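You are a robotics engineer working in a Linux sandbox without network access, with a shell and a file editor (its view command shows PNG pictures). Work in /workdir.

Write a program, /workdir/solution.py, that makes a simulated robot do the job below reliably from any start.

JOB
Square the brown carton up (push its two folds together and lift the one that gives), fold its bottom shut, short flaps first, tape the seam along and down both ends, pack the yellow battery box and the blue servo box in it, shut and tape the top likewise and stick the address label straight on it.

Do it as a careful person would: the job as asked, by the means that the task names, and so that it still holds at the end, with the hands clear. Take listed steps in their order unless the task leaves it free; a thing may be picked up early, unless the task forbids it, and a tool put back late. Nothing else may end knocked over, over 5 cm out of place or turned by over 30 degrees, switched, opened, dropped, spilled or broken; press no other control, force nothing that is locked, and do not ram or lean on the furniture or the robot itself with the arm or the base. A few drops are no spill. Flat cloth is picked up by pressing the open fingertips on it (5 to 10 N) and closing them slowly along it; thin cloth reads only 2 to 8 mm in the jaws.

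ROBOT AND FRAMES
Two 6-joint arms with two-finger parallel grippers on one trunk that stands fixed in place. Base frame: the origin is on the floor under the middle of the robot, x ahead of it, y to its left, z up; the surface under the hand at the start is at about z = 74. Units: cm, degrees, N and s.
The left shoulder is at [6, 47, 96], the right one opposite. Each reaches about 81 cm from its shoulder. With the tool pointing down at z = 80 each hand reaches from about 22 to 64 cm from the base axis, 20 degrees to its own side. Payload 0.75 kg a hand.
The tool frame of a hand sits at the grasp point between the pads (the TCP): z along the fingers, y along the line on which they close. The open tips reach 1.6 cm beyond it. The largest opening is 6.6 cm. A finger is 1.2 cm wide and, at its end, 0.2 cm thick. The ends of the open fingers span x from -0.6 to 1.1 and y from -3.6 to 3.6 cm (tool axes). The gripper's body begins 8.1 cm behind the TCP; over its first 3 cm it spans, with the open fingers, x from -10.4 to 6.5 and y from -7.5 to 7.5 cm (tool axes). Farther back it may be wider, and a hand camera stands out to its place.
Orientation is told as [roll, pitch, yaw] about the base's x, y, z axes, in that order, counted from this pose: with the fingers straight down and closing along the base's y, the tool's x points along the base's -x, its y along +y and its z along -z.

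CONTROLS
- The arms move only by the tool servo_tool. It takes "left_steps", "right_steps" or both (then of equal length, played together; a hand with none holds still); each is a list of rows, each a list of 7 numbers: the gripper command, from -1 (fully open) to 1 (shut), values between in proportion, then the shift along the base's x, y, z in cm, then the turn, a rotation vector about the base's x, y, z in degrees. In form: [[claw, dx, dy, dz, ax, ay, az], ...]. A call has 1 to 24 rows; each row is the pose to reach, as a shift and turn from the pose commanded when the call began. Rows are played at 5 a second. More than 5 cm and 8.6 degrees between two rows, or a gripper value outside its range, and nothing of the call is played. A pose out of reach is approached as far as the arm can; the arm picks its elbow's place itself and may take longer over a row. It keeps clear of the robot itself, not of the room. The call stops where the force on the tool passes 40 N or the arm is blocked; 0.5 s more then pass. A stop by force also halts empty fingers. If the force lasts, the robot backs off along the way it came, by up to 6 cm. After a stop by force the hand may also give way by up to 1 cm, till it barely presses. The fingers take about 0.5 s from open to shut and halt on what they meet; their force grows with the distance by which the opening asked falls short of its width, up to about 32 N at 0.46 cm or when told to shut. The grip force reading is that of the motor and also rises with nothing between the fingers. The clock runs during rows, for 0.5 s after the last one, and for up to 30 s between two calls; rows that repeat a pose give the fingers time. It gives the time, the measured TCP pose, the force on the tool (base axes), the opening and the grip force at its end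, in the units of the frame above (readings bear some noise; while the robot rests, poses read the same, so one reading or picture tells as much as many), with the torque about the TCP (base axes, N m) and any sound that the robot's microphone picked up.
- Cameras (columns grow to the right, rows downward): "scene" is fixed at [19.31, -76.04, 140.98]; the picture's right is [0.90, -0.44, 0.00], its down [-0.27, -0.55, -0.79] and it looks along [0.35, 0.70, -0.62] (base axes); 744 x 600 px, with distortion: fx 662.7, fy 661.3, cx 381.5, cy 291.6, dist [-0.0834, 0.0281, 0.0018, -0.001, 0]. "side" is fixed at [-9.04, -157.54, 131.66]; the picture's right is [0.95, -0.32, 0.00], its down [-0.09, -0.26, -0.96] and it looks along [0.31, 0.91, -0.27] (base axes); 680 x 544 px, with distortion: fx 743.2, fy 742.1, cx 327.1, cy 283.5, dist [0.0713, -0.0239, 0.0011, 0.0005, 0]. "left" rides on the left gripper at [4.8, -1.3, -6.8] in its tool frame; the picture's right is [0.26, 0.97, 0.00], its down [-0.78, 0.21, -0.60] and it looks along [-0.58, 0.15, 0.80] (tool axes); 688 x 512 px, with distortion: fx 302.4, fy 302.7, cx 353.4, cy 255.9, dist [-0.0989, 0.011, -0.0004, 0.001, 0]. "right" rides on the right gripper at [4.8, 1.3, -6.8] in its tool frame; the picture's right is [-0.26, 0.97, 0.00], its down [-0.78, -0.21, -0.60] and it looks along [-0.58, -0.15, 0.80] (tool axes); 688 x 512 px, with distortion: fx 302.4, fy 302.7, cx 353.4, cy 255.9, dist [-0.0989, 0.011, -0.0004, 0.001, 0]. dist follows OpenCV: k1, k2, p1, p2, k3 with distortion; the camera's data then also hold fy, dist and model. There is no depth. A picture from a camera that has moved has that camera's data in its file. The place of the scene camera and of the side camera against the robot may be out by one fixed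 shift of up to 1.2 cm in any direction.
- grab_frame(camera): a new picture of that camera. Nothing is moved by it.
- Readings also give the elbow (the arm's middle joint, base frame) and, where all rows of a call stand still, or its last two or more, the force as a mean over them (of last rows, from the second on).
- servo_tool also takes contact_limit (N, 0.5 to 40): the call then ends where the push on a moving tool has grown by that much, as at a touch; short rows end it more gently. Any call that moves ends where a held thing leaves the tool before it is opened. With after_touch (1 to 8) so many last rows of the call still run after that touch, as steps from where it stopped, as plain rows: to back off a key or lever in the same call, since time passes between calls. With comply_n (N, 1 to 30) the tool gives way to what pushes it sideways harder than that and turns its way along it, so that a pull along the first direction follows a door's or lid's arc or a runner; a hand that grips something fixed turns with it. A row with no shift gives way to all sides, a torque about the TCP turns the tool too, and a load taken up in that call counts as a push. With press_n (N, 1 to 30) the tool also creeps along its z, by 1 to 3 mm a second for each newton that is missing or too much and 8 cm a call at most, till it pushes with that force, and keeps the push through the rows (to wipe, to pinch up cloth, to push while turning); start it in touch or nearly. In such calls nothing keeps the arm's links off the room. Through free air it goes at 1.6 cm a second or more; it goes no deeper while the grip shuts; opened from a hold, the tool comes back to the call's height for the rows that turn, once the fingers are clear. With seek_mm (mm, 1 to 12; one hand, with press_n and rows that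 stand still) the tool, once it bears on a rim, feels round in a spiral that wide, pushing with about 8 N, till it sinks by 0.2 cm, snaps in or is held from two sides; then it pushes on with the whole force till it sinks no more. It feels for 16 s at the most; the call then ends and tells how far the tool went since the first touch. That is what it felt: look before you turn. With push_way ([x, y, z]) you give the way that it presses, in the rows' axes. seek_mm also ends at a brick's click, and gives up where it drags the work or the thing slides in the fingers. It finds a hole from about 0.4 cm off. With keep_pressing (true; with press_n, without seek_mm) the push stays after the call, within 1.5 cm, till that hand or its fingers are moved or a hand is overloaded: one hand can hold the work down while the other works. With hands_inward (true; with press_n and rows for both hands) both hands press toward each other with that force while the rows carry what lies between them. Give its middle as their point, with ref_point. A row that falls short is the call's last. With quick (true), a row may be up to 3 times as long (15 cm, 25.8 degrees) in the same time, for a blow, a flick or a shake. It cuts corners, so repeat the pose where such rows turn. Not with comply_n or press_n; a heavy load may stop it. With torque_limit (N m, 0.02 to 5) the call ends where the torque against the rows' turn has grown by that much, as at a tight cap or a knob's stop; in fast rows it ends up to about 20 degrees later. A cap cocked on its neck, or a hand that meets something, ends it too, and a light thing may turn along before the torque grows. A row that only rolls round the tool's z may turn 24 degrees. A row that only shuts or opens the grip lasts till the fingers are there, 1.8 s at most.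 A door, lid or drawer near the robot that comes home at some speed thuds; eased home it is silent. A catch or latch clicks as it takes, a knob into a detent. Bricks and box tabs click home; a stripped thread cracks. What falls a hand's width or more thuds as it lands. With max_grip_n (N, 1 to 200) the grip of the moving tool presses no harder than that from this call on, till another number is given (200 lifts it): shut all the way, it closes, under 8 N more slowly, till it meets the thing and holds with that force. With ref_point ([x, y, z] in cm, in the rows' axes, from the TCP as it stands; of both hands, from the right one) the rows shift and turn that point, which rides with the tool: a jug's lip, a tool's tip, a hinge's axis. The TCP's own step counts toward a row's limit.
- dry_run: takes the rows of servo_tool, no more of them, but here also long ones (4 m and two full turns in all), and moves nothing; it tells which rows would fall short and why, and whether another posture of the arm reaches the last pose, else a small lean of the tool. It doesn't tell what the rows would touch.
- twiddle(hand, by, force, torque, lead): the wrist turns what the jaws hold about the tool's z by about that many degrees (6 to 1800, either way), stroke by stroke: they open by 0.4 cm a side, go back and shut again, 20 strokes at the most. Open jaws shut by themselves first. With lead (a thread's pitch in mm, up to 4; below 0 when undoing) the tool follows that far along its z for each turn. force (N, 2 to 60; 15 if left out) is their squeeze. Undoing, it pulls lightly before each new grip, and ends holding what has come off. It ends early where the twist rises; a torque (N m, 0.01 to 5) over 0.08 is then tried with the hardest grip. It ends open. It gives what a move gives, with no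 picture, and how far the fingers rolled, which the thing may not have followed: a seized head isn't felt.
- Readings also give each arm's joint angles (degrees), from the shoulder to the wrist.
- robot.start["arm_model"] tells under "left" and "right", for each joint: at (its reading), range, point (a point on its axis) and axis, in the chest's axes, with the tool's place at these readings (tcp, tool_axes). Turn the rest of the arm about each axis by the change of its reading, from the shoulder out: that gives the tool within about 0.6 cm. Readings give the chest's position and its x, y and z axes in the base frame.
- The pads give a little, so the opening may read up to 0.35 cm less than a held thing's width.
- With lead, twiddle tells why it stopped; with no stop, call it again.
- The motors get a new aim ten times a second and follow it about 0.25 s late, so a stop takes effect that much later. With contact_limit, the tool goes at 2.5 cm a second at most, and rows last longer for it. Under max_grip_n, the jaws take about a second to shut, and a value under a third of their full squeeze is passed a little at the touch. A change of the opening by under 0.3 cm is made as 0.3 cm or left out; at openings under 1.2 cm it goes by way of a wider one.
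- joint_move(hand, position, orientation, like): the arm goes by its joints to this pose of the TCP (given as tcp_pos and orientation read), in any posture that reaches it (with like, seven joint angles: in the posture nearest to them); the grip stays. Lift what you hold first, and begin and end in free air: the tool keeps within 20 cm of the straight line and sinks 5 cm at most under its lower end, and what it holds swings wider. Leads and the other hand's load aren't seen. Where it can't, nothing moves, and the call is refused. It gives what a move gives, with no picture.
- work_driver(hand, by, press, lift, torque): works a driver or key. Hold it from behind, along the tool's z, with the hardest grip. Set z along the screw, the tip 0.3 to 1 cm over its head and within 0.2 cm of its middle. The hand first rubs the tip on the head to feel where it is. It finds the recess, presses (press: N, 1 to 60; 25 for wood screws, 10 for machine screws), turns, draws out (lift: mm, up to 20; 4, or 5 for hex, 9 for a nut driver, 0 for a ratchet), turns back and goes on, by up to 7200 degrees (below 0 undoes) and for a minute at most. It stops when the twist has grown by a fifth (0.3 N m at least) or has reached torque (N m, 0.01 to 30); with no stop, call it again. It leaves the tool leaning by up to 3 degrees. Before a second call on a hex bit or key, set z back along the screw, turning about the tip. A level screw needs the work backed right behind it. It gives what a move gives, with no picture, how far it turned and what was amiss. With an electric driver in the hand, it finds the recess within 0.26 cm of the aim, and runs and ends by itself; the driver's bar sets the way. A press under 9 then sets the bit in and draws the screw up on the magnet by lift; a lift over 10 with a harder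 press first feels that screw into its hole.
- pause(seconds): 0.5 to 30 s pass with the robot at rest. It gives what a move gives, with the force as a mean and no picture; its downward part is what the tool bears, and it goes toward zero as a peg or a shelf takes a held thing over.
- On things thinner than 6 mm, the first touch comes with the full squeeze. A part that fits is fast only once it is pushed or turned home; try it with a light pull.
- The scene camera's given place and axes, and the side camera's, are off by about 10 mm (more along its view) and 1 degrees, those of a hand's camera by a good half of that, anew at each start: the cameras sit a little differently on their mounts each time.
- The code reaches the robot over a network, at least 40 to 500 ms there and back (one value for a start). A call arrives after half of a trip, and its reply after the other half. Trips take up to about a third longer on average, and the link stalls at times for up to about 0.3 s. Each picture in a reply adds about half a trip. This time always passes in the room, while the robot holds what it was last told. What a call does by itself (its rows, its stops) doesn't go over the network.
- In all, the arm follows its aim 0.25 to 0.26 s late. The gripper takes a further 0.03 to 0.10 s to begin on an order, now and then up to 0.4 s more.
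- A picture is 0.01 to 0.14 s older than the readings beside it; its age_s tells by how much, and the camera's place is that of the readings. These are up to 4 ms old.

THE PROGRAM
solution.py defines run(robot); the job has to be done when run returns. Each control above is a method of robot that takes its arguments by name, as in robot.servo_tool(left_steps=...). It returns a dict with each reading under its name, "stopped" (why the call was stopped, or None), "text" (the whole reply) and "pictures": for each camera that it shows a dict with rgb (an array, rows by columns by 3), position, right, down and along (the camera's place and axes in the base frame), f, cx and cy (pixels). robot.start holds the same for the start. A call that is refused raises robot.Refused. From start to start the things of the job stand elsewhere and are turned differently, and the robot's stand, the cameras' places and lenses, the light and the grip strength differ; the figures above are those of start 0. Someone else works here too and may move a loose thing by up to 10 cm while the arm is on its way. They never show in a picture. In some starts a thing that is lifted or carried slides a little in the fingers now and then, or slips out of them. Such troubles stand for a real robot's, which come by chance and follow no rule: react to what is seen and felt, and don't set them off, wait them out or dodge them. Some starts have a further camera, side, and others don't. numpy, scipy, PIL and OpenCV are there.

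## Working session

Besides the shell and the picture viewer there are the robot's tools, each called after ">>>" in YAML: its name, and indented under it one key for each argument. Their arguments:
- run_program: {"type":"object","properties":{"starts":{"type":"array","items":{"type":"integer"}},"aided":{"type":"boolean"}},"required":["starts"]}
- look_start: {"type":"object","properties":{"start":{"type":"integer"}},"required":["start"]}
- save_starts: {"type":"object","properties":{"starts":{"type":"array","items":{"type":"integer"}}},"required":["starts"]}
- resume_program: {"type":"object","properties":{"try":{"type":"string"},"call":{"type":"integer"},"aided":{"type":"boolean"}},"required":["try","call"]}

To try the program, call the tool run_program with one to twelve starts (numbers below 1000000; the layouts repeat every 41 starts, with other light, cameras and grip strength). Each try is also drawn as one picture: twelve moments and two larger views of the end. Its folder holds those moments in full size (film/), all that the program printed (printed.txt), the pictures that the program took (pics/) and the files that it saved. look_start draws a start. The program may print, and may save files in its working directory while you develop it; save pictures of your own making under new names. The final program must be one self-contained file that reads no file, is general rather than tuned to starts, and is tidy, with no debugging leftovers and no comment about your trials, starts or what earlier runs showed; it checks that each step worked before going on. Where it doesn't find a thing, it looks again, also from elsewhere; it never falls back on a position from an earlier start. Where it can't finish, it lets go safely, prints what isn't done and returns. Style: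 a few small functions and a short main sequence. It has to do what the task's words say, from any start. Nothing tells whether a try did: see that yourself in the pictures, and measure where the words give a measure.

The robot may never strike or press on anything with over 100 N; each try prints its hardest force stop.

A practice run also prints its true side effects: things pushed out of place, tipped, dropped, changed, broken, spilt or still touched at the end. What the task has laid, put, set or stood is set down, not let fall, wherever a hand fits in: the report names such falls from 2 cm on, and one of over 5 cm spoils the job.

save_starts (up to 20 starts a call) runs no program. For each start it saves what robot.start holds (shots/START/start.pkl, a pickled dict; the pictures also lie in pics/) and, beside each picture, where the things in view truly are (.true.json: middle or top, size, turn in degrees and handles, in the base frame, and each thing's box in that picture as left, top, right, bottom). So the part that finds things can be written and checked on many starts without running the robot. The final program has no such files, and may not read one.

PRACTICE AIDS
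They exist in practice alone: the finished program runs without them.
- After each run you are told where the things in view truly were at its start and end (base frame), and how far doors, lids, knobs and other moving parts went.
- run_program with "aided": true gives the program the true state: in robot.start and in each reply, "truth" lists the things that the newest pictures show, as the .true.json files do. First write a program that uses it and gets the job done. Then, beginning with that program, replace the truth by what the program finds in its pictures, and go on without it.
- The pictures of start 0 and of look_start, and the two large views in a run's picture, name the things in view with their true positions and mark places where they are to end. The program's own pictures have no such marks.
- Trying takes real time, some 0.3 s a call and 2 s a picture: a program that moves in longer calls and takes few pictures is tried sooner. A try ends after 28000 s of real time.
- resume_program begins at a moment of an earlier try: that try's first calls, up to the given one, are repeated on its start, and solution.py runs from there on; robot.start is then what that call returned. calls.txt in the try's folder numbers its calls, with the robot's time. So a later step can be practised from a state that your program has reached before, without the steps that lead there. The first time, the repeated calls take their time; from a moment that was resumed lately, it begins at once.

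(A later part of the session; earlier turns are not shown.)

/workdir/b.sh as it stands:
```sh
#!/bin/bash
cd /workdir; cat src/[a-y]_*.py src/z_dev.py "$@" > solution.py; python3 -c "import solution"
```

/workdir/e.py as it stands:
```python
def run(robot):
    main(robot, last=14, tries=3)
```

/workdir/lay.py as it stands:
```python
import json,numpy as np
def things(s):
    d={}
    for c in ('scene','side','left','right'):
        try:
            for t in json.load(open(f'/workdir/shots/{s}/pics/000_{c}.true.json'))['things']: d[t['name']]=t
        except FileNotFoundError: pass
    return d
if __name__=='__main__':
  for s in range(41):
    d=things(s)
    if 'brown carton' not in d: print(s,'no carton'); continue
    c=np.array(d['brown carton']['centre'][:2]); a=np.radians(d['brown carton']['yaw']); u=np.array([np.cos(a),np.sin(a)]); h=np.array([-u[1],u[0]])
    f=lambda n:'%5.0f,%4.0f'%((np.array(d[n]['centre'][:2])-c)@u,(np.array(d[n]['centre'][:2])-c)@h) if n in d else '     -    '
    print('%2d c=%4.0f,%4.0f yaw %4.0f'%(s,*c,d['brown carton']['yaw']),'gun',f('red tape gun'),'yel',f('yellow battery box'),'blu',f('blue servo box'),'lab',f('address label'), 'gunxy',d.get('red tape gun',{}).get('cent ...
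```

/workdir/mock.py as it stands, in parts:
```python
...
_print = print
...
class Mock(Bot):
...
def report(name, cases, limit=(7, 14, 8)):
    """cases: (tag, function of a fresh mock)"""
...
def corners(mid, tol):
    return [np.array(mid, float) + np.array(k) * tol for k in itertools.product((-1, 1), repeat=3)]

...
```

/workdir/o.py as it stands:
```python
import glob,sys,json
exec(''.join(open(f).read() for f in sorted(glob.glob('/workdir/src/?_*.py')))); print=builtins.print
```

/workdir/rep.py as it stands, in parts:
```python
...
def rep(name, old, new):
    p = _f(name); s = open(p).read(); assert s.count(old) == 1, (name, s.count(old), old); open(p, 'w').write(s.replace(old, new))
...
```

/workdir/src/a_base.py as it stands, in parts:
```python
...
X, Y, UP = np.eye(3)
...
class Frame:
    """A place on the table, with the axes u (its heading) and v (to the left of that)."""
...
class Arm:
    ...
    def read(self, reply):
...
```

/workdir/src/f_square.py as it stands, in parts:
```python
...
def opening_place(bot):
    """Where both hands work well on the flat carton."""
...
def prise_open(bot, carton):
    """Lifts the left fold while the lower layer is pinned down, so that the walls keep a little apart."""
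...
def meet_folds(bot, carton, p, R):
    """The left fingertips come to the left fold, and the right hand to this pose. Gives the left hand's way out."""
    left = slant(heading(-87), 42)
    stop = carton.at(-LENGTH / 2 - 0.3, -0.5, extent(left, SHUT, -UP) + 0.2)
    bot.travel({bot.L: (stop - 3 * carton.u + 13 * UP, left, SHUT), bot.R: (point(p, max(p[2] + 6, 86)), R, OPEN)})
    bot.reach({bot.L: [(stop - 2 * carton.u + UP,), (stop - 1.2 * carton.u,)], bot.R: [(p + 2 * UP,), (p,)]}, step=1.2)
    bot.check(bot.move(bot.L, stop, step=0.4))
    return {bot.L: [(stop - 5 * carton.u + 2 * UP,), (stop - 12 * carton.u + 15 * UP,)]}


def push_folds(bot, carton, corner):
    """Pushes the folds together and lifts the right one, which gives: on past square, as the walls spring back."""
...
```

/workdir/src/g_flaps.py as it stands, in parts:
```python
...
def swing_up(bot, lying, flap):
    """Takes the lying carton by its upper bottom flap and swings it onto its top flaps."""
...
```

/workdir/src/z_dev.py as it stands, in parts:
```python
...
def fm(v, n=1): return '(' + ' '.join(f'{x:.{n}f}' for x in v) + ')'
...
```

```bash
cd /workdir; cat > /tmp/m2.py <<'E'
exec(open('/workdir/mock.py').read())
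def prise(lab, d):
    def f(b):
        b.places['label'] = np.array(lab, float); c = Frame(opening_place(b) + 0.5 * X + d); b.bear = lambda a, F: None; b.feel = lambda a, p: 0 * UP; prise_open(b, c)
    return f
def push(lab, d):
    def f(b):
        b.places['label'] = np.array(lab, float); c = Frame(opening_place(b) + 0.5 * X + d); push_folds(b, c, 8)
    return f
def swing(lab, d):
    def f(b):
        b.places['label'] = np.array(lab, float); c = Frame(opening_place(b) + 0.5 * X + d); b.corner = 85; swing_up(b, c, -25)
    return f
for lab in ((49, 1.9, -97.2), (55.5, -1, -88)):
    _print(opening_place(Mock(lab)))
    for g in (prise, push, swing): report(g.__name__, [(fm(d), g(lab, d)) for d in corners((0, 0, 0), (0.8, 0.8, 2.5))])
E
time python3 /tmp/m2.py; python3 lay.py 2>/dev/null | head -50
```

```text
[ 35.75 -14.75 -48.75]
## prise
   lift_flap:1122 r guard 2 @(-0.8 0.8 -2.5) q(21 21 161 -17 -52 -91)
   prise_open:1159 r guard 2 @(-0.8 0.8 -2.5) q(20 22 161 -18 -53 -91)
   lift_fold:1134 l guard 2 @(-0.8 -0.8 2.5) q(67 41 87 54 19 21)
   lift_fold:1136 l guard 2 @(-0.8 -0.8 2.5) q(67 42 87 54 19 20)
   lift_fold:1138 l guard 2 @(-0.8 -0.8 2.5) q(66 47 84 62 17 12)
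   lift_fold:1142 l guard 1 @(-0.8 -0.8 2.5) q(67 43 90 67 16 7)
   prise_open:1170 l guard 1 @(-0.8 -0.8 2.5) q(67 42 90 66 16 9)
## push
   meet_folds:1184 l guard 1 @(-0.8 -0.8 2.5) q(63 38 102 104 18 -122)
   meet_folds:1185 l guard 2 @(-0.8 0.8 2.5) q(61 43 101 114 21 -134)
   push_folds:1208 l guard -0 @(-0.8 -0.8 2.5) q(64 37 108 122 20 -140)
## swing
   swing_up:1334 r step 9 @(0.8 -0.8 -2.5) q(55 -11 143 -84 18 5)
[ 36.8  -11.6  -56.24]
## prise
   lift_flap:1117 r guard 2 @(-0.8 -0.8 -2.5) q(38 15 160 7 -45 -91)
   lift_flap:1122 r guard 1 @(-0.8 0.8 -2.5) q(42 21 159 11 -51 -90)
   prise_open:1159 r guard 1 @(-0.8 0.8 -2.5) q(42 22 159 10 -51 -90)
   prise_open:1168 r guard 2 @(-0.8 0.8 -2.5) q(32 26 161 0 -57 -90)
   prise_open:1170 r q5 10 @(-0.8 0.8 2.5) q(23 -23 154 -88 -10 -11)
## push
   push_folds:1208 l guard 2 @(-0.8 -0.8 2.5) q(57 30 118 117 24 -140)
## swing
   swing_up:1334 r step 9 @(-0.8 -0.8 2.5) q(58 -9 138 -74 17 -1)
 0 c=  38, -13 yaw  -77 gun      -     yel   -20,  10 blu   -18,  -4 lab   -16,  20 gunxy [0, 0]
 1 c=  44,   3 yaw  -99 gun    30,  12 yel   -18,  -2 blu   -22, -14 lab   -22,  11 gunxy [51.0, -29.2]
 2 c=  41,  -9 yaw  -98 gun      -     yel   -26,  -5 blu   -18, -15 lab   -25,  12 gunxy [0, 0]
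 3 c=  43,  -8 yaw  -84 gun      -     yel   -25,  -1 blu   -25, -10 lab   -21,  16 gunxy [0, 0]
 4 c=  44,  -9 yaw -113 gun      -     yel   -19, -13 blu    -9, -20 lab   -24,   1 gunxy [0, 0]
 5 c=  43, -22 yaw  -83 gun    30,   1 yel   -25,   5 blu   -17,  -7 lab   -20,  14 gunxy [48.1, -51.9]
 6 c=  46,  -5 yaw -105 gun    31,  10 yel   -20,  -8 blu   -19, -18 lab   -24,   1 gunxy [47.6, -37.6]
 7 c=  37, -10 yaw  -95 gun      -     yel   -22,   7 blu   -19,  -5 lab   -18,  19 gunxy [0, 0]
 8 c=  51,  -6 yaw  -93 gun      -     yel    -8, -19 blu   -21, -18 lab   -20,   4 gunxy [0, 0]
 9 c=  46, -13 yaw -117 gun    29,  14 yel   -16, -14 blu   -13, -21 lab   -24,  -1 gunxy [45.8, -45.6]
10 c=  43, -15 yaw -101 gun      -     yel   -22,  -8 blu   -14, -16 lab   -25,   5 gunxy [0, 0]
11 c=  37, -12 yaw  -93 gun      -     yel   -21,  10 blu   -17,  -2 lab   -22,  25 gunxy [0, 0]
12 c=  40, -10 yaw  -77 gun      -     yel   -17,   7 blu   -18,  -4 lab   -19,  20 gunxy [0, 0]
13 c=  37,   2 yaw  -90 gun      -     yel   -21,   2 blu   -20,  -7 lab   -17,  15 gunxy [0, 0]
14 c=  45,  -6 yaw -118 gun      -     yel   -22,  -8 blu    -8, -18 lab   -28,   3 gunxy [0, 0]
15 c=  44, -10 yaw  -68 gun      -     yel   -14,  14 blu   -25,   4 lab   -14,  27 gunxy [0, 0]
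16 no carton
17 c=  40, -15 yaw  -91 gun    31,   5 yel   -25,   4 blu   -22,  -7 lab   -20,  17 gunxy [44.8, -46.2]
18 c=  41,  -5 yaw  -74 gun      -     yel   -21,   2 blu   -27,   4 lab   -16,  20 gunxy [0, 0]
19 c=  46, -12 yaw -102 gun    31,   6 yel   -19,  -2 blu   -16, -12 lab   -25,  12 gunxy [45.2, -44.3]
20 c=  41, -11 yaw  -86 gun      -     yel   -20,   1 blu   -20,  -8 lab   -19,  14 gunxy [0, 0]
21 c=  41,  -6 yaw  -52 gun      -     yel   -16,  17 blu   -22,   6 lab   -10,  26 gunxy [0, 0]
22 c=  31, -10 yaw  -81 gun      -     yel   -20,  10 blu   -20,   2 lab   -18,  23 gunxy [0, 0]
23 c=  47, -21 yaw  -91 gun      -     yel   -18,  -2 blu   -17, -13 lab   -23,   7 gunxy [0, 0]
24 c=  49,  -4 yaw -136 gun      -     yel   -10, -21 blu    -3, -29 lab   -19,  -8 gunxy [0, 0]
25 c=  34, -13 yaw  -53 gun      -     yel   -11,  17 blu   -18,   7 lab    -6,  25 gunxy [0, 0]
26 c=  48,  -4 yaw  -90 gun      -     yel   -23,  -9 blu   -15,  -9 lab   -22,  15 gunxy [0, 0]
27 c=  43, -14 yaw  -90 gun      -     yel   -18,   1 blu   -18, -11 lab   -22,  15 gunxy [0, 0]
28 c=  41, -12 yaw  -74 gun      -     yel   -18,   7 blu   -20,  -4 lab   -14,  23 gunxy [0, 0]
29 c=  47, -12 yaw -117 gun    30,  15 yel   -15, -11 blu    -9, -20 lab   -25,   6 gunxy [47.0, -45.4]
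30 c=  37,   3 yaw  -75 gun      -     yel   -18,  13 blu   -16,   5 lab   -11,  24 gunxy [0, 0]
31 c=  50,  -3 yaw  -90 gun    35,  -2 yel   -12, -14 blu   -21, -14 lab   -19,   6 gunxy [47.7, -37.3]
32 c=  43, -14 yaw  -90 gun      -     yel   -18,   4 blu   -24,  -9 lab   -22,  15 gunxy [0, 0]
33 c=  43, -14 yaw  -86 gun      -     yel   -22,   6 blu   -15, -11 lab   -21,  22 gunxy [0, 0]
34 c=  28,  -4 yaw  -86 gun      -     yel   -18,  12 blu     2,  21 lab   -22,  25 gunxy [0, 0]
35 c=  47, -16 yaw  -87 gun      -     yel   -16,  -9 blu   -26, -12 lab   -22,   8 gunxy [0, 0]
36 c=  43, -14 yaw  -78 gun      -     yel   -21,  12 blu   -19,   2 lab   -18,  24 gunxy [0, 0]
37 c=  41, -15 yaw  -89 gun    30,   3 yel   -19,   3 blu   -16,  -9 lab   -23,  19 gunxy [44.9, -44.7]
38 c=  39,   1 yaw -100 gun      -     yel   -16,   8 blu    -1,  20 lab   -20,  16 gunxy [0, 0]
39 c=  41, -11 yaw  -80 gun      -     yel   -20,   7 blu   -22,  -6 lab   -14,  19 gunxy [0, 0]
40 c=  45,  -6 yaw  -70 gun      -     yel   -22,   4 blu   -24,  -4 lab   -18,  15 gunxy [0, 0]
real	0m5.704s
user	0m5.818s
sys	0m0.060s
```

```bash
cd /workdir; cat rep.py; python3 - <<'E'
exec(open('/workdir/rep.py').read())
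rep('f', "[(stop - 5 * carton.u + 2 * UP,), (stop - 12 * carton.u + 15 * UP,)]", "[(stop - 2 * carton.u + 3 * Y + 2.5 * UP,), (stop - 5 * carton.u + 9 * Y + 15 * UP,)]")
E
./b.sh e.py; python3 /tmp/m2.py | grep -A4 push
```

```text
"""rep(file, old, new): exact unique replacement; cut(file, marker, new): replace from marker to the end; swap(file, a, b, new): from a up to b"""
def _f(name):
    import glob; (p,) = glob.glob(f'/workdir/src/{name}*.py'); return p
def rep(name, old, new):
    p = _f(name); s = open(p).read(); assert s.count(old) == 1, (name, s.count(old), old); open(p, 'w').write(s.replace(old, new))
def cut(name, marker, new):
    p = _f(name); s = open(p).read(); assert s.count(marker) == 1, (name, s.count(marker), marker); open(p, 'w').write(s[:s.index(marker)] + new)
def swap(name, a, b, new):
    p = _f(name); s = open(p).read(); assert s.count(a) == 1, (name, s.count(a), a); i = s.index(a); j = s.index(b, i + 1); open(p, 'w').write(s[:i] + new + s[j:])
## push
   meet_folds:1184 l guard 1 @(-0.8 -0.8 2.5) q(63 38 102 104 18 -122)
   meet_folds:1185 l guard 2 @(-0.8 0.8 2.5) q(61 43 101 114 21 -134)
   push_folds:1208 l guard 1 @(-0.8 -0.8 2.5) q(60 34 110 113 21 -133)
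## swing
   swing_up:1334 r step 9 @(0.8 -0.8 -2.5) q(55 -11 143 -84 18 5)
[ 36.8  -11.6  -56.24]
## prise
--
## push
## swing
   swing_up:1334 r step 9 @(-0.8 -0.8 2.5) q(58 -9 138 -74 17 -1)
```

>>> run_program:
  starts: [139,205,207,208,209,211,212,214,215,216,217]
  aided: true

```text
start 139: the program ran to its end; ended at 2750 s after 1165 calls; force stops 0; side effects: none; picture: runs/118_start139/film.png
truly, at the start (base frame, cm): brown carton middle [49.7, -18.3, 74.2], turned -101.0 degrees; yellow battery box middle [35.3, -0.9, 75.7], turned -176.0 degrees; brown carton inside top [45.8, -17.5, 81.3], turned -101.0 degrees; blue servo box middle [35.6, 8.6, 75.4], turned -177.0 degrees; address label middle [48.7, 1.2, 81.5], turned -98.0 degrees; label feeder middle [51.2, 0.9, 77.7], turned -98.0 degrees; brown carton back bottom flap middle [39.1, -30.5, 75.1], turned to 0.0 degrees (shut 90.0, open 0.0); brown carton front bottom flap middle [41.7, -16.7, 74.2], turned to 0.0 degrees (shut 90.0, open 0.0); brown carton left bottom flap middle [42.7, -13.9, 74.8], turned to 0.0 degrees (shut 90.0, open 0.0); brown carton right bottom flap middle [39.0, -33.5, 74.4], turned to -0.0 degrees (shut 90.0, open 0.0); brown carton back wall middle [47.1, -32.0, 75.1], turned to 178.0 degrees (shut 90.0, open 0.0); brown carton left wall middle [50.3, -15.3, 74.8], turned to 2.0 degrees (shut 90.0, open 0.0); brown carton right wall middle [46.6, -35.0, 74.4], turned to 2.0 degrees (shut 90.0, open 0.0); brown carton back top flap middle [55.1, -33.5, 75.1], turned to 0.0 degrees (shut 90.0, open 0.0); brown carton left top flap middle [57.9, -16.7, 74.8], turned to 0.0 degrees (shut 90.0, open 0.0); brown carton front top flap middle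 [57.7, -19.8, 74.2], turned to 0.0 degrees (shut 90.0, open 0.0)
truly, at the end (base frame, cm): brown carton middle [29.3, -18.6, 78.7], turned 161.0 degrees; address label middle [30.8, -11.4, 83.5], turned -109.0 degrees; red tape gun middle [43.4, -51.3, 76.9], turned 6.0 degrees
truly, parts that move: brown carton back bottom flap turns from 90 (shut) to 0 (open) degrees: 0 at the start, -54.7 to 90.6 on the way, 90 at the end; brown carton front bottom flap turns from 90 (shut) to 0 (open) degrees: 0 at the start, -1.6 to 90.8 on the way, 90 at the end; brown carton left bottom flap turns from 90 (shut) to 0 (open) degrees: 0 at the start, 0 to 170.8 on the way, 95.7 at the end; brown carton right bottom flap turns from 90 (shut) to 0 (open) degrees: -0 at the start, -0.9 to 171.5 on the way, 96.2 at the end; brown carton back wall turns from 90 (shut) to 0 (open) degrees: 178 at the start, 45 to 178 on the way, 92.6 at the end; brown carton left wall turns from 90 (shut) to 0 (open) degrees: 2 at the start, 2 to 135 on the way, 87.4 at the end; brown carton right wall turns from 90 (shut) to 0 (open) degrees: 2 at the start, 2 to 135 on the way, 87.4 at the end; brown carton back top flap turns from 90 (shut) to 0 (open) degrees: 0 at the start, -2.7 to 90.6 on the way, 90.5 at the end

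start 205: the program ran to its end; ended at 2240 s after 1028 calls; force stops 0; side effects: none; picture: runs/118_start205/film.png
truly, at the start (base frame, cm): brown carton middle [37.7, -12.9, 74.2], turned -77.0 degrees; yellow battery box middle [42.9, 8.9, 75.7], turned 88.0 degrees; brown carton inside top [33.9, -13.8, 81.3], turned -77.0 degrees; blue servo box middle [30.2, 3.8, 75.4], turned -118.0 degrees; address label middle [53.6, 7.5, 81.5], turned -87.0 degrees; brown carton back wall middle [41.0, -26.5, 75.1], turned to 178.0 degrees (shut 90.0, open 0.0); brown carton back bottom flap middle [33.0, -28.4, 75.1], turned to 0.0 degrees (shut 90.0, open 0.0); brown carton right wall middle [41.7, -29.4, 74.4], turned to 2.0 degrees (shut 90.0, open 0.0); brown carton right bottom flap middle [34.1, -31.2, 74.4], turned to -0.0 degrees (shut 90.0, open 0.0); brown carton back top flap middle [48.9, -24.6, 75.1], turned to 0.0 degrees (shut 90.0, open 0.0); brown carton front bottom flap middle [29.8, -14.7, 74.2], turned to 0.0 degrees (shut 90.0, open 0.0); brown carton right top flap middle [49.2, -27.7, 74.4], turned to -0.0 degrees (shut 90.0, open 0.0); brown carton left wall middle [37.1, -9.9, 74.8], turned to 2.0 degrees (shut 90.0, open 0.0); brown carton left bottom flap middle [29.5, -11.7, 74.8], turned to 0.0 degrees (shut 90.0, open 0.0); brown carton front top flap middle [45.7, -11.0, 74.2], turned to 0.0 degrees (shut 90.0, open 0.0); brown carton left top flap middle [44.6, -8.2, 74.8], turned to 0.0 degrees (shut 90.0, open 0.0)
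truly, at the end (base frame, cm): brown carton middle [34.0, -19.0, 78.7], turned 160.0 degrees; address label middle [35.9, -11.9, 83.5], turned -110.0 degrees; red tape gun middle [41.2, -47.2, 76.9], turned 1.0 degrees
truly, parts that move: brown carton back wall turns from 90 (shut) to 0 (open) degrees: 178 at the start, 45 to 178 on the way, 92.7 at the end; brown carton back bottom flap turns from 90 (shut) to 0 (open) degrees: 0 at the start, -52.3 to 90.6 on the way, 90 at the end; brown carton right wall turns from 90 (shut) to 0 (open) degrees: 2 at the start, 2 to 135 on the way, 87.3 at the end; brown carton right bottom flap turns from 90 (shut) to 0 (open) degrees: -0 at the start, -0.4 to 170.1 on the way, 91.8 at the end; brown carton back top flap turns from 90 (shut) to 0 (open) degrees: 0 at the start, 0 to 90.6 on the way, 90.5 at the end; brown carton front bottom flap turns from 90 (shut) to 0 (open) degrees: 0 at the start, -1.9 to 90.8 on the way, 90 at the end; brown carton right top flap turns from 90 (shut) to 0 (open) degrees: -0 at the start, -0 to 169 on the way, 96.6 at the end; brown carton left wall turns from 90 (shut) to 0 (open) degrees: 2 at the start, 2 to 135 on the way, 87.3 at the end

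start 207: the program ran to its end; ended at 2313 s after 1035 calls; force stops 0; side effects: none; picture: runs/118_start207/film.png
truly, at the start (base frame, cm): brown carton middle [41.2, -9.3, 74.2], turned -98.0 degrees; yellow battery box middle [40.4, 17.5, 75.7], turned -170.0 degrees; brown carton inside top [37.3, -8.7, 81.3], turned -98.0 degrees; blue servo box middle [28.7, 10.3, 75.4], turned -108.0 degrees; address label middle [56.1, 13.8, 81.5], turned -99.0 degrees; brown carton left bottom flap middle [34.0, -5.2, 74.8], turned to 0.0 degrees (shut 90.0, open 0.0); brown carton front bottom flap middle [33.2, -8.2, 74.2], turned to 0.0 degrees (shut 90.0, open 0.0); brown carton back bottom flap middle [31.3, -22.0, 75.1], turned to 0.0 degrees (shut 90.0, open 0.0); brown carton left wall middle [41.7, -6.3, 74.8], turned to 2.0 degrees (shut 90.0, open 0.0); brown carton right bottom flap middle [31.2, -25.0, 74.4], turned to -0.0 degrees (shut 90.0, open 0.0); brown carton back wall middle [39.3, -23.1, 75.1], turned to 178.0 degrees (shut 90.0, open 0.0); label feeder middle [58.7, 13.4, 77.7], turned -99.0 degrees; brown carton right wall middle [38.9, -26.1, 74.4], turned to 2.0 degrees (shut 90.0, open 0.0); brown carton left top flap middle [49.3, -7.4, 74.8], turned to 0.0 degrees (shut 90.0, open 0.0); brown carton front top flap middle [49.3, -10.4, 74.2], turned to 0.0 degrees (shut 90.0, open 0.0); brown carton back top flap middle [47.4, -24.3, 75.1], turned to 0.0 degrees (shut 90.0, open 0.0)
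truly, at the end (base frame, cm): brown carton middle [34.2, -18.3, 78.7], turned 158.0 degrees; address label middle [35.8, -11.2, 83.5], turned -113.0 degrees; red tape gun middle [45.2, -43.7, 76.9], turned 3.0 degrees
truly, parts that move: brown carton left bottom flap turns from 90 (shut) to 0 (open) degrees: 0 at the start, 0 to 170.1 on the way, 94.6 at the end; brown carton front bottom flap turns from 90 (shut) to 0 (open) degrees: 0 at the start, -1.3 to 90.8 on the way, 90 at the end; brown carton back bottom flap turns from 90 (shut) to 0 (open) degrees: 0 at the start, -50.2 to 90.6 on the way, 90 at the end; brown carton left wall turns from 90 (shut) to 0 (open) degrees: 2 at the start, 2 to 135 on the way, 87.5 at the end; brown carton right bottom flap turns from 90 (shut) to 0 (open) degrees: -0 at the start, -0.4 to 172 on the way, 95.9 at the end; brown carton back wall turns from 90 (shut) to 0 (open) degrees: 178 at the start, 45 to 178 on the way, 92.5 at the end; brown carton right wall turns from 90 (shut) to 0 (open) degrees: 2 at the start, 2 to 135 on the way, 87.5 at the end; brown carton left top flap turns from 90 (shut) to 0 (open) degrees: 0 at the start, -0.2 to 170.8 on the way, 98.2 at the end

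start 208: the program ran to its end; ended at 737 s after 350 calls; force stops 0; side effects: none; picture: runs/118_start208/film.png
truly, at the start (base frame, cm): brown carton middle [42.7, -8.4, 74.2], turned -84.0 degrees; yellow battery box middle [39.6, 16.1, 75.7], turned 85.0 degrees; brown carton inside top [38.7, -8.9, 81.3], turned -84.0 degrees; blue servo box middle [29.7, 15.0, 75.4], turned 36.0 degrees; address label middle [56.8, 14.2, 81.5], turned -89.0 degrees; brown carton left bottom flap middle [34.6, -6.3, 74.8], turned to 0.0 degrees (shut 90.0, open 0.0); brown carton left wall middle [42.3, -5.5, 74.8], turned to 2.0 degrees (shut 90.0, open 0.0); brown carton front bottom flap middle [34.6, -9.4, 74.2], turned to 0.0 degrees (shut 90.0, open 0.0); brown carton left top flap middle [50.0, -4.6, 74.8], turned to 0.0 degrees (shut 90.0, open 0.0); label feeder middle [59.4, 14.3, 77.7], turned -89.0 degrees; brown carton back bottom flap middle [36.2, -23.3, 75.1], turned to 0.0 degrees (shut 90.0, open 0.0); brown carton front top flap middle [50.8, -7.5, 74.2], turned to 0.0 degrees (shut 90.0, open 0.0); brown carton right bottom flap middle [36.9, -26.2, 74.4], turned to -0.0 degrees (shut 90.0, open 0.0); brown carton back wall middle [44.2, -22.3, 75.1], turned to 178.0 degrees (shut 90.0, open 0.0); brown carton right wall middle [44.6, -25.4, 74.4], turned to 2.0 degrees (shut 90.0, open 0.0); brown carton back top flap middle [52.3, -21.4, 75.1], turned to 0.0 degrees (shut 90.0, open 0.0)
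truly, at the end (base frame, cm): brown carton middle [38.5, -6.1, 74.2], turned -59.0 degrees; yellow battery box middle [48.1, -43.0, 75.7], turned 20.0 degrees; brown carton inside top [35.1, -8.2, 81.3], turned -59.0 degrees; blue servo box middle [34.5, -43.2, 75.4], turned -95.0 degrees; address label middle [56.8, 14.2, 81.5], turned -89.0 degrees; brown carton left wall middle [37.0, -3.6, 74.8], turned to 2.0 degrees (shut 90.0, open 0.0); brown carton back bottom flap middle [38.9, -22.2, 76.4], turned to -21.7 degrees (shut 90.0, open 0.0); brown carton left bottom flap middle [30.3, -7.5, 74.8], turned to 0.0 degrees (shut 90.0, open 0.0); brown carton front bottom flap middle [31.5, -10.3, 74.2], turned to 0.1 degrees (shut 90.0, open 0.0); brown carton left top flap middle [43.6, 0.4, 74.8], turned to 0.0 degrees (shut 90.0, open 0.0); brown carton front top flap middle [45.5, -2.0, 74.2], turned to 0.1 degrees (shut 90.0, open 0.0); brown carton right bottom flap middle [40.5, -24.7, 74.4], turned to -0.0 degrees (shut 90.0, open 0.0); brown carton back wall middle [45.6, -18.2, 75.1], turned to 178.0 degrees (shut 90.0, open 0.0); brown carton back top flap middle [52.6, -14.0, 75.1], turned to 0.0 degrees (shut 90.0, open 0.0); brown carton right wall middle [47.2, -20.8, 74.4], turned to 2.0 degrees (shut 90.0, open 0.0); brown carton right top flap middle [53.8, -16.8, 74.4], turned to -0.0 degrees (shut 90.0, open 0.0)
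truly, parts that move: brown carton left bottom flap turns from 90 (shut) to 0 (open) degrees: 0 at the start, 0 to 0 on the way, 0 at the end; brown carton left wall turns from 90 (shut) to 0 (open) degrees: 2 at the start, 2 to 2 on the way, 2 at the end; brown carton front bottom flap turns from 90 (shut) to 0 (open) degrees: 0 at the start, 0 to 0.1 on the way, 0.1 at the end; brown carton left top flap turns from 90 (shut) to 0 (open) degrees: 0 at the start, 0 to 0 on the way, 0 at the end; brown carton back bottom flap turns from 90 (shut) to 0 (open) degrees: 0 at the start, -49.7 to 0.5 on the way, -21.7 at the end; brown carton front top flap turns from 90 (shut) to 0 (open) degrees: 0 at the start, 0 to 0.1 on the way, 0.1 at the end; brown carton right bottom flap turns from 90 (shut) to 0 (open) degrees: -0 at the start, -0.1 to -0 on the way, -0 at the end; brown carton back wall turns from 90 (shut) to 0 (open) degrees: 178 at the start, 178 to 178 on the way, 178 at the end

start 209: the program ran to its end; ended at 688 s after 300 calls; force stops 0; side effects: none; picture: runs/118_start209/film.png
truly, at the start (base frame, cm): brown carton middle [43.7, -8.9, 74.2], turned -113.0 degrees; yellow battery box middle [39.3, 13.7, 75.7], turned -6.0 degrees; brown carton inside top [40.1, -7.3, 81.3], turned -113.0 degrees; blue servo box middle [28.8, 7.0, 75.4], turned -92.0 degrees; address label middle [53.8, 13.1, 81.5], turned -98.0 degrees; brown carton back bottom flap middle [30.7, -18.5, 75.1], turned to 0.0 degrees (shut 90.0, open 0.0); brown carton front bottom flap middle [36.2, -5.6, 74.2], turned to 0.0 degrees (shut 90.0, open 0.0); brown carton back wall middle [38.1, -21.7, 75.1], turned to 178.0 degrees (shut 90.0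, open 0.0); brown carton left bottom flap middle [37.8, -3.0, 74.8], turned to 0.0 degrees (shut 90.0, open 0.0); brown carton right bottom flap middle [29.8, -21.4, 74.4], turned to -0.0 degrees (shut 90.0, open 0.0); brown carton left wall middle [44.9, -6.1, 74.8], turned to 2.0 degrees (shut 90.0, open 0.0); brown carton right wall middle [36.9, -24.5, 74.4], turned to 2.0 degrees (shut 90.0, open 0.0); brown carton back top flap middle [45.6, -24.9, 75.1], turned to 0.0 degrees (shut 90.0, open 0.0); brown carton front top flap middle [51.2, -12.1, 74.2], turned to 0.0 degrees (shut 90.0, open 0.0); brown carton left top flap middle [52.0, -9.2, 74.8], turned to 0.0 degrees (shut 90.0, open 0.0); brown carton right top flap middle [44.0, -27.5, 74.4], turned to -0.0 degrees (shut 90.0, open 0.0)
truly, at the end (base frame, cm): brown carton middle [38.4, -5.6, 74.2], turned -63.0 degrees; yellow battery box middle [47.8, -43.3, 75.7], turned -161.0 degrees; brown carton inside top [34.9, -7.4, 81.3], turned -63.0 degrees; blue servo box middle [34.4, -43.0, 75.4], turned -95.0 degrees; address label middle [53.8, 13.1, 81.5], turned -98.0 degrees; brown carton left wall middle [37.1, -2.9, 74.8], turned to 2.0 degrees (shut 90.0, open 0.0); brown carton back bottom flap middle [37.6, -21.7, 75.1], turned to 0.0 degrees (shut 90.0, open 0.0); brown carton left bottom flap middle [30.2, -6.4, 74.8], turned to 0.0 degrees (shut 90.0, open 0.0); brown carton right bottom flap middle [39.3, -24.2, 74.4], turned to 0.0 degrees (shut 90.0, open 0.0); brown carton left top flap middle [44.0, 0.6, 74.8], turned to 0.0 degrees (shut 90.0, open 0.0); brown carton front bottom flap middle [31.2, -9.3, 74.2], turned to 0.0 degrees (shut 90.0, open 0.0); brown carton front top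 flap middle [45.7, -1.9, 74.2], turned to 0.0 degrees (shut 90.0, open 0.0); brown carton back wall middle [44.8, -18.0, 75.1], turned to 178.0 degrees (shut 90.0, open 0.0); brown carton right wall middle [46.2, -20.7, 74.4], turned to 2.0 degrees (shut 90.0, open 0.0); brown carton back top flap middle [52.0, -14.4, 75.1], turned to -1.3 degrees (shut 90.0, open 0.0); brown carton right top flap middle [53.1, -17.2, 74.4], turned to 0.0 degrees (shut 90.0, open 0.0)
truly, parts that move: brown carton back bottom flap turns from 90 (shut) to 0 (open) degrees: 0 at the start, 0 to 0 on the way, 0 at the end; brown carton front bottom flap turns from 90 (shut) to 0 (open) degrees: 0 at the start, 0 to 0 on the way, 0 at the end; brown carton back wall turns from 90 (shut) to 0 (open) degrees: 178 at the start, 178 to 178 on the way, 178 at the end; brown carton left bottom flap turns from 90 (shut) to 0 (open) degrees: 0 at the start, 0 to 0 on the way, 0 at the end; brown carton right bottom flap turns from 90 (shut) to 0 (open) degrees: -0 at the start, -0 to -0 on the way, 0 at the end; brown carton left wall turns from 90 (shut) to 0 (open) degrees: 2 at the start, 2 to 2 on the way, 2 at the end; brown carton right wall turns from 90 (shut) to 0 (open) degrees: 2 at the start, 2 to 2 on the way, 2 at the end; brown carton back top flap turns from 90 (shut) to 0 (open) degrees: 0 at the start, -1.4 to 0 on the way, -1.3 at the end

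start 211: the program ran to its end; ended at 2237 s after 1055 calls; force stops 0; side effects: none; picture: runs/118_start211/film.png
truly, at the start (base frame, cm): brown carton middle [46.0, -5.1, 74.2], turned -105.0 degrees; yellow battery box middle [43.5, 16.2, 75.7], turned -68.0 degrees; brown carton inside top [42.2, -4.1, 81.3], turned -105.0 degrees; blue servo box middle [33.5, 17.5, 75.4], turned 0.0 degrees; address label middle [53.2, 17.7, 81.5], turned -88.0 degrees; brown carton back bottom flap middle [34.5, -16.5, 75.1], turned to 0.0 degrees (shut 90.0, open 0.0); brown carton right bottom flap middle [34.0, -19.5, 74.4], turned to -0.0 degrees (shut 90.0, open 0.0); brown carton back wall middle [42.3, -18.6, 75.1], turned to 178.0 degrees (shut 90.0, open 0.0); brown carton front bottom flap middle [38.2, -3.0, 74.2], turned to 0.0 degrees (shut 90.0, open 0.0); brown carton right wall middle [41.5, -21.6, 74.4], turned to 2.0 degrees (shut 90.0, open 0.0); brown carton left bottom flap middle [39.3, -0.2, 74.8], turned to 0.0 degrees (shut 90.0, open 0.0); brown carton left wall middle [46.8, -2.2, 74.8], turned to 2.0 degrees (shut 90.0, open 0.0); brown carton back top flap middle [50.2, -20.8, 75.1], turned to 0.0 degrees (shut 90.0, open 0.0); brown carton right top flap middle [49.0, -23.6, 74.4], turned to -0.0 degrees (shut 90.0, open 0.0); brown carton front top flap middle [53.8, -7.3, 74.2], turned to 0.0 degrees (shut 90.0, open 0.0); brown carton left top flap middle [54.3, -4.3, 74.8], turned to 0.0 degrees (shut 90.0, open 0.0)
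truly, at the end (base frame, cm): brown carton middle [34.3, -18.8, 78.7], turned 160.0 degrees; address label middle [36.2, -11.7, 83.5], turned -111.0 degrees; red tape gun middle [47.3, -38.1, 76.9], turned 5.0 degrees
truly, parts that move: brown carton back bottom flap turns from 90 (shut) to 0 (open) degrees: 0 at the start, -52.9 to 90.5 on the way, 90 at the end; brown carton right bottom flap turns from 90 (shut) to 0 (open) degrees: -0 at the start, -0.4 to 170.2 on the way, 91.5 at the end; brown carton back wall turns from 90 (shut) to 0 (open) degrees: 178 at the start, 45 to 178 on the way, 92.6 at the end; brown carton front bottom flap turns from 90 (shut) to 0 (open) degrees: 0 at the start, -0.3 to 90.7 on the way, 90 at the end; brown carton right wall turns from 90 (shut) to 0 (open) degrees: 2 at the start, 2 to 135 on the way, 87.4 at the end; brown carton left bottom flap turns from 90 (shut) to 0 (open) degrees: 0 at the start, 0 to 170.5 on the way, 94.3 at the end; brown carton left wall turns from 90 (shut) to 0 (open) degrees: 2 at the start, 2 to 135 on the way, 87.4 at the end; brown carton back top flap turns from 90 (shut) to 0 (open) degrees: 0 at the start, -1.3 to 90.5 on the way, 90.4 at the end

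start 212: the program ran to its end; ended at 939 s after 412 calls; force stops 1, the hardest at 48 N; side effects: none; picture: runs/118_start212/film.png
truly, at the start (base frame, cm): brown carton middle [37.3, -9.8, 74.2], turned -95.0 degrees; yellow battery box middle [46.1, 11.9, 75.7], turned -40.0 degrees; brown carton inside top [33.3, -9.5, 81.3], turned -95.0 degrees; blue servo box middle [33.7, 9.5, 75.4], turned 92.0 degrees; address label middle [57.6, 6.7, 81.5], turned -86.0 degrees; brown carton left bottom flap middle [29.8, -6.2, 74.8], turned to 0.0 degrees (shut 90.0, open 0.0); brown carton left wall middle [37.5, -6.8, 74.8], turned to 2.0 degrees (shut 90.0, open 0.0); brown carton front bottom flap middle [29.2, -9.2, 74.2], turned to 0.0 degrees (shut 90.0, open 0.0); brown carton back bottom flap middle [28.0, -23.1, 75.1], turned to 0.0 degrees (shut 90.0, open 0.0); brown carton left top flap middle [45.3, -7.5, 74.8], turned to 0.0 degrees (shut 90.0, open 0.0); brown carton back wall middle [36.1, -23.8, 75.1], turned to 178.0 degrees (shut 90.0, open 0.0); brown carton right bottom flap middle [28.2, -26.1, 74.4], turned to -0.0 degrees (shut 90.0, open 0.0); label feeder middle [60.2, 6.9, 77.7], turned -86.0 degrees; brown carton front top flap middle [45.4, -10.5, 74.2], turned to 0.0 degrees (shut 90.0, open 0.0); brown carton right wall middle [35.9, -26.8, 74.4], turned to 2.0 degrees (shut 90.0, open 0.0); brown carton back top flap middle [44.2, -24.4, 75.1], turned to 0.0 degrees (shut 90.0, open 0.0)
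truly, at the end (base frame, cm): brown carton middle [48.7, -44.7, 77.5], turned -119.0 degrees; yellow battery box middle [47.7, -42.5, 75.7], turned -157.0 degrees; brown carton inside top [45.8, -44.3, 85.2], turned -119.0 degrees; blue servo box middle [35.9, -42.4, 75.4], turned 91.0 degrees; address label middle [57.6, 6.7, 81.5], turned -86.0 degrees; brown carton back bottom flap middle [35.6, -54.0, 80.8], turned to -28.2 degrees (shut 90.0, open 0.0); brown carton back wall middle [42.2, -57.2, 77.9], turned to 172.6 degrees (shut 90.0, open 0.0); brown carton right wall middle [40.6, -59.7, 76.2], turned to 7.4 degrees (shut 90.0, open 0.0); brown carton right bottom flap middle [33.8, -56.1, 77.1], turned to -5.3 degrees (shut 90.0, open 0.0); brown carton back top flap middle [49.3, -60.9, 76.6], turned to -0.6 degrees (shut 90.0, open 0.0); brown carton right top flap middle [47.4, -63.2, 75.1], turned to 1.2 degrees (shut 90.0, open 0.0); red tape gun middle [52.6, -69.2, 76.9], turned 16.0 degrees; brown carton front bottom flap middle [41.5, -41.0, 78.8], turned to -1.0 degrees (shut 90.0, open 0.0); brown carton left bottom flap middle [43.5, -38.8, 80.4], turned to 0.3 degrees (shut 90.0, open 0.0); brown carton left wall middle [50.2, -42.3, 79.2], turned to 7.4 degrees (shut 90.0, open 0.0); label feeder middle [60.2, 6.9, 77.7], turned -86.0 degrees
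truly, parts that move: brown carton left bottom flap turns from 90 (shut) to 0 (open) degrees: 0 at the start, 0 to 0.3 on the way, 0.3 at the end; brown carton left wall turns from 90 (shut) to 0 (open) degrees: 2 at the start, 2 to 34.3 on the way, 7.4 at the end; brown carton front bottom flap turns from 90 (shut) to 0 (open) degrees: 0 at the start, -3.7 to 0.2 on the way, -1 at the end; brown carton back bottom flap turns from 90 (shut) to 0 (open) degrees: 0 at the start, -50.5 to 0 on the way, -28.2 at the end; brown carton left top flap turns from 90 (shut) to 0 (open) degrees: 0 at the start, -5.2 to 0 on the way, -1.2 at the end; brown carton back wall turns from 90 (shut) to 0 (open) degrees: 178 at the start, 145.7 to 178 on the way, 172.6 at the end; brown carton right bottom flap turns from 90 (shut) to 0 (open) degrees: -0 at the start, -14.9 to 1.5 on the way, -5.3 at the end; brown carton front top flap turns from 90 (shut) to 0 (open) degrees: 0 at the start, -0.5 to 7.7 on the way, 1.2 at the end

start 214: the program ran to its end; ended at 2162 s after 1026 calls; force stops 0; side effects: none; picture: runs/118_start214/film.png
truly, at the start (base frame, cm): yellow battery box middle [41.2, 6.6, 75.7], turned -98.0 degrees; brown carton inside top [42.7, -11.6, 81.3], turned -117.0 degrees; blue servo box middle [33.1, 8.1, 75.4], turned 82.0 degrees; address label middle [56.3, 8.3, 81.5], turned -94.0 degrees; brown carton back wall middle [39.9, -25.9, 75.1], turned to 178.0 degrees (shut 90.0, open 0.0); brown carton back bottom flap middle [32.7, -22.2, 75.1], turned to 0.0 degrees (shut 90.0, open 0.0); brown carton right wall middle [38.5, -28.6, 74.4], turned to 2.0 degrees (shut 90.0, open 0.0); brown carton right bottom flap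 middle [31.6, -25.1, 74.4], turned to -0.0 degrees (shut 90.0, open 0.0); brown carton back top flap middle [47.2, -29.6, 75.1], turned to 0.0 degrees (shut 90.0, open 0.0); brown carton right top flap middle [45.5, -32.1, 74.4], turned to -0.0 degrees (shut 90.0, open 0.0); brown carton front bottom flap middle [39.0, -9.7, 74.2], turned to 0.0 degrees (shut 90.0, open 0.0); brown carton left wall middle [47.6, -10.7, 74.8], turned to 2.0 degrees (shut 90.0, open 0.0); brown carton left bottom flap middle [40.7, -7.2, 74.8], turned to 0.0 degrees (shut 90.0, open 0.0); brown carton front top flap middle [53.5, -17.1, 74.2], turned to 0.0 degrees (shut 90.0, open 0.0); brown carton left top flap middle [54.5, -14.2, 74.8], turned to 0.0 degrees (shut 90.0, open 0.0); red tape gun middle [45.8, -45.6, 76.9], turned -3.0 degrees
truly, at the end (base frame, cm): brown carton middle [34.5, -18.3, 78.7], turned 160.0 degrees; address label middle [36.4, -11.2, 83.5], turned -110.0 degrees; red tape gun middle [45.8, -45.8, 76.9], turned -4.0 degrees
truly, parts that move: brown carton back wall turns from 90 (shut) to 0 (open) degrees: 178 at the start, 45 to 178 on the way, 91.5 at the end; brown carton back bottom flap turns from 90 (shut) to 0 (open) degrees: 0 at the start, -49.3 to 90.7 on the way, 90 at the end; brown carton right wall turns from 90 (shut) to 0 (open) degrees: 2 at the start, 2 to 135 on the way, 88.5 at the end; brown carton right bottom flap turns from 90 (shut) to 0 (open) degrees: -0 at the start, -0.6 to 169.8 on the way, 94.1 at the end; brown carton back top flap turns from 90 (shut) to 0 (open) degrees: 0 at the start, 0 to 90.7 on the way, 90.6 at the end; brown carton right top flap turns from 90 (shut) to 0 (open) degrees: -0 at the start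, -0 to 166.6 on the way, 96 at the end; brown carton front bottom flap turns from 90 (shut) to 0 (open) degrees: 0 at the start, -1.2 to 91 on the way, 90 at the end; brown carton left wall turns from 90 (shut) to 0 (open) degrees: 2 at the start, 2 to 135 on the way, 88.5 at the end

start 215: the program ran to its end; ended at 2363 s after 1005 calls; force stops 0; side effects: none; picture: runs/118_start215/film.png
truly, at the start (base frame, cm): brown carton middle [43.1, -15.2, 74.2], turned -101.0 degrees; yellow battery box middle [39.0, 7.5, 75.7], turned -87.0 degrees; brown carton inside top [39.2, -14.4, 81.3], turned -101.0 degrees; blue servo box middle [30.0, 1.9, 75.4], turned 33.0 degrees; address label middle [53.0, 8.0, 81.5], turned -90.0 degrees; label feeder middle [55.6, 8.0, 77.7], turned -90.0 degrees; brown carton back bottom flap middle [32.5, -27.4, 75.1], turned to 0.0 degrees (shut 90.0, open 0.0); brown carton back wall middle [40.5, -28.9, 75.1], turned to 178.0 degrees (shut 90.0, open 0.0); brown carton right bottom flap middle [32.3, -30.4, 74.4], turned to -0.0 degrees (shut 90.0, open 0.0); brown carton left bottom flap middle [36.0, -10.8, 74.8], turned to 0.0 degrees (shut 90.0, open 0.0); brown carton right wall middle [39.9, -31.9, 74.4], turned to 2.0 degrees (shut 90.0, open 0.0); brown carton front bottom flap middle [35.1, -13.6, 74.2], turned to 0.0 degrees (shut 90.0, open 0.0); brown carton left wall middle [43.6, -12.2, 74.8], turned to 2.0 degrees (shut 90.0, open 0.0); brown carton back top flap middle [48.5, -30.4, 75.1], turned to 0.0 degrees (shut 90.0, open 0.0); brown carton right top flap middle [47.5, -33.3, 74.4], turned to -0.0 degrees (shut 90.0, open 0.0); brown carton left top flap middle [51.2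, -13.6, 74.8], turned to 0.0 degrees (shut 90.0, open 0.0)
truly, at the end (base frame, cm): brown carton middle [33.6, -19.2, 78.7], turned 159.0 degrees; address label middle [35.6, -12.1, 83.5], turned -111.0 degrees; red tape gun middle [42.0, -49.1, 76.9], turned 2.0 degrees
truly, parts that move: brown carton back bottom flap turns from 90 (shut) to 0 (open) degrees: 0 at the start, -52.2 to 90.6 on the way, 90 at the end; brown carton back wall turns from 90 (shut) to 0 (open) degrees: 178 at the start, 45 to 178 on the way, 92.7 at the end; brown carton right bottom flap turns from 90 (shut) to 0 (open) degrees: -0 at the start, -1 to 170.3 on the way, 95.3 at the end; brown carton left bottom flap turns from 90 (shut) to 0 (open) degrees: 0 at the start, 0 to 172 on the way, 93.6 at the end; brown carton right wall turns from 90 (shut) to 0 (open) degrees: 2 at the start, 2 to 135 on the way, 87.3 at the end; brown carton front bottom flap turns from 90 (shut) to 0 (open) degrees: 0 at the start, -0.9 to 90.8 on the way, 90 at the end; brown carton left wall turns from 90 (shut) to 0 (open) degrees: 2 at the start, 2 to 135 on the way, 87.3 at the end; brown carton back top flap turns from 90 (shut) to 0 (open) degrees: 0 at the start, -0.7 to 90.5 on the way, 90.5 at the end

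start 216: the program ran to its end; ended at 769 s after 399 calls; force stops 0; side effects: none; picture: runs/118_start216/film.png
truly, at the start (base frame, cm): brown carton middle [37.4, -12.0, 74.2], turned -93.0 degrees; yellow battery box middle [48.5, 8.2, 75.7], turned -40.0 degrees; brown carton inside top [33.4, -11.8, 81.3], turned -93.0 degrees; blue servo box middle [35.8, 4.8, 75.4], turned 81.0 degrees; address label middle [63.4, 8.4, 81.5], turned -90.0 degrees; brown carton back wall middle [36.6, -26.0, 75.1], turned to 178.0 degrees (shut 90.0, open 0.0); brown carton back bottom flap middle [28.5, -25.6, 75.1], turned to 0.0 degrees (shut 90.0, open 0.0); brown carton right wall middle [36.5, -29.0, 74.4], turned to 2.0 degrees (shut 90.0, open 0.0); brown carton back top flap middle [44.8, -26.5, 75.1], turned to 0.0 degrees (shut 90.0, open 0.0); brown carton right bottom flap middle [28.8, -28.6, 74.4], turned to -0.0 degrees (shut 90.0, open 0.0); brown carton left wall middle [37.6, -9.0, 74.8], turned to 2.0 degrees (shut 90.0, open 0.0); brown carton right top flap middle [44.2, -29.4, 74.4], turned to -0.0 degrees (shut 90.0, open 0.0); brown carton front bottom flap middle [29.3, -11.6, 74.2], turned to 0.0 degrees (shut 90.0, open 0.0); brown carton left bottom flap middle [29.8, -8.6, 74.8], turned to 0.0 degrees (shut 90.0, open 0.0); brown carton front top flap middle [45.5, -12.5, 74.2], turned to 0.0 degrees (shut 90.0, open 0.0); brown carton left top flap middle [45.3, -9.5, 74.8], turned to 0.0 degrees (shut 90.0, open 0.0)
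truly, at the end (base frame, cm): brown carton middle [38.1, -5.2, 74.2], turned -62.0 degrees; yellow battery box middle [48.3, -42.5, 75.7], turned -159.0 degrees; brown carton inside top [34.7, -7.1, 81.3], turned -62.0 degrees; blue servo box middle [35.1, -42.4, 75.4], turned 85.0 degrees; address label middle [63.4, 8.4, 81.5], turned -90.0 degrees; brown carton back bottom flap middle [37.9, -21.2, 76.6], turned to -25.2 degrees (shut 90.0, open 0.0); brown carton left wall middle [36.7, -2.6, 74.8], turned to 2.0 degrees (shut 90.0, open 0.0); brown carton left bottom flap middle [29.9, -6.2, 74.8], turned to 0.2 degrees (shut 90.0, open 0.0); brown carton left top flap middle [43.5, 1.1, 74.8], turned to 0.0 degrees (shut 90.0, open 0.0); brown carton front bottom flap middle [31.0, -9.1, 74.2], turned to 0.1 degrees (shut 90.0, open 0.0); brown carton right bottom flap middle [39.4, -23.9, 74.4], turned to -0.0 degrees (shut 90.0, open 0.0); brown carton front top flap middle [45.3, -1.4, 74.2], turned to 0.1 degrees (shut 90.0, open 0.0); brown carton back wall middle [44.8, -17.5, 75.1], turned to 178.0 degrees (shut 90.0, open 0.0); brown carton back top flap middle [51.9, -13.7, 75.1], turned to 0.0 degrees (shut 90.0, open 0.0); brown carton right wall middle [46.2, -20.2, 74.4], turned to 2.0 degrees (shut 90.0, open 0.0); brown carton right top flap middle [53.0, -16.5, 74.4], turned to -0.0 degrees (shut 90.0, open 0.0)
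truly, parts that move: brown carton back wall turns from 90 (shut) to 0 (open) degrees: 178 at the start, 178 to 178 on the way, 178 at the end; brown carton back bottom flap turns from 90 (shut) to 0 (open) degrees: 0 at the start, -54.4 to 0 on the way, -25.2 at the end; brown carton right wall turns from 90 (shut) to 0 (open) degrees: 2 at the start, 2 to 2 on the way, 2 at the end; brown carton back top flap turns from 90 (shut) to 0 (open) degrees: 0 at the start, 0 to 0 on the way, 0 at the end; brown carton right bottom flap turns from 90 (shut) to 0 (open) degrees: -0 at the start, -0 to -0 on the way, -0 at the end; brown carton left wall turns from 90 (shut) to 0 (open) degrees: 2 at the start, 2 to 2 on the way, 2 at the end; brown carton right top flap turns from 90 (shut) to 0 (open) degrees: -0 at the start, -0 to -0 on the way, -0 at the end; brown carton front bottom flap turns from 90 (shut) to 0 (open) degrees: 0 at the start, 0 to 0.1 on the way, 0.1 at the end

start 217: the program ran to its end; ended at 2097 s after 1023 calls; force stops 0; side effects: none; picture: runs/118_start217/film.png
truly, at the start (base frame, cm): brown carton middle [39.8, -10.0, 74.2], turned -77.0 degrees; yellow battery box middle [43.2, 8.4, 75.7], turned 25.0 degrees; brown carton inside top [36.0, -10.9, 81.3], turned -77.0 degrees; blue servo box middle [31.4, 6.8, 75.4], turned 131.0 degrees; address label middle [54.6, 12.9, 81.5], turned -86.0 degrees; brown carton left bottom flap middle [31.6, -8.8, 74.8], turned to 0.0 degrees (shut 90.0, open 0.0); brown carton front bottom flap middle [31.9, -11.8, 74.2], turned to 0.0 degrees (shut 90.0, open 0.0); brown carton left wall middle [39.1, -7.0, 74.8], turned to 2.0 degrees (shut 90.0, open 0.0);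 brown carton back bottom flap middle [35.1, -25.4, 75.1], turned to 0.0 degrees (shut 90.0, open 0.0); brown carton back wall middle [43.0, -23.6, 75.1], turned to 178.0 degrees (shut 90.0, open 0.0); brown carton left top flap middle [46.7, -5.3, 74.8], turned to 0.0 degrees (shut 90.0, open 0.0); brown carton right bottom flap middle [36.1, -28.3, 74.4], turned to -0.0 degrees (shut 90.0, open 0.0); brown carton front top flap middle [47.7, -8.1, 74.2], turned to 0.0 degrees (shut 90.0, open 0.0); brown carton right wall middle [43.7, -26.5, 74.4], turned to 2.0 degrees (shut 90.0, open 0.0); brown carton back top flap middle [50.9, -21.7, 75.1], turned to 0.0 degrees (shut 90.0, open 0.0); brown carton right top flap middle [51.2, -24.8, 74.4], turned to -0.0 degrees (shut 90.0, open 0.0)
truly, at the end (base frame, cm): brown carton middle [34.6, -18.8, 78.7], turned 160.0 degrees; address label middle [36.3, -11.6, 83.5], turned -110.0 degrees; red tape gun middle [43.0, -42.7, 76.9], turned -1.0 degrees
truly, parts that move: brown carton left bottom flap turns from 90 (shut) to 0 (open) degrees: 0 at the start, -0.3 to 168.7 on the way, 92.9 at the end; brown carton front bottom flap turns from 90 (shut) to 0 (open) degrees: 0 at the start, -0.4 to 90.7 on the way, 90 at the end; brown carton left wall turns from 90 (shut) to 0 (open) degrees: 2 at the start, 2 to 135 on the way, 88.2 at the end; brown carton back bottom flap turns from 90 (shut) to 0 (open) degrees: 0 at the start, -49.3 to 90.5 on the way, 90 at the end; brown carton back wall turns from 90 (shut) to 0 (open) degrees: 178 at the start, 45 to 178 on the way, 91.8 at the end; brown carton left top flap turns from 90 (shut) to 0 (open) degrees: 0 at the start, 0 to 168.5 on the way, 95.6 at the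 end; brown carton right bottom flap turns from 90 (shut) to 0 (open) degrees: -0 at the start, -0.7 to 169 on the way, 90.1 at the end; brown carton front top flap turns from 90 (shut) to 0 (open) degrees: 0 at the start, -2.2 to 90.7 on the way, 90.5 at the end
```

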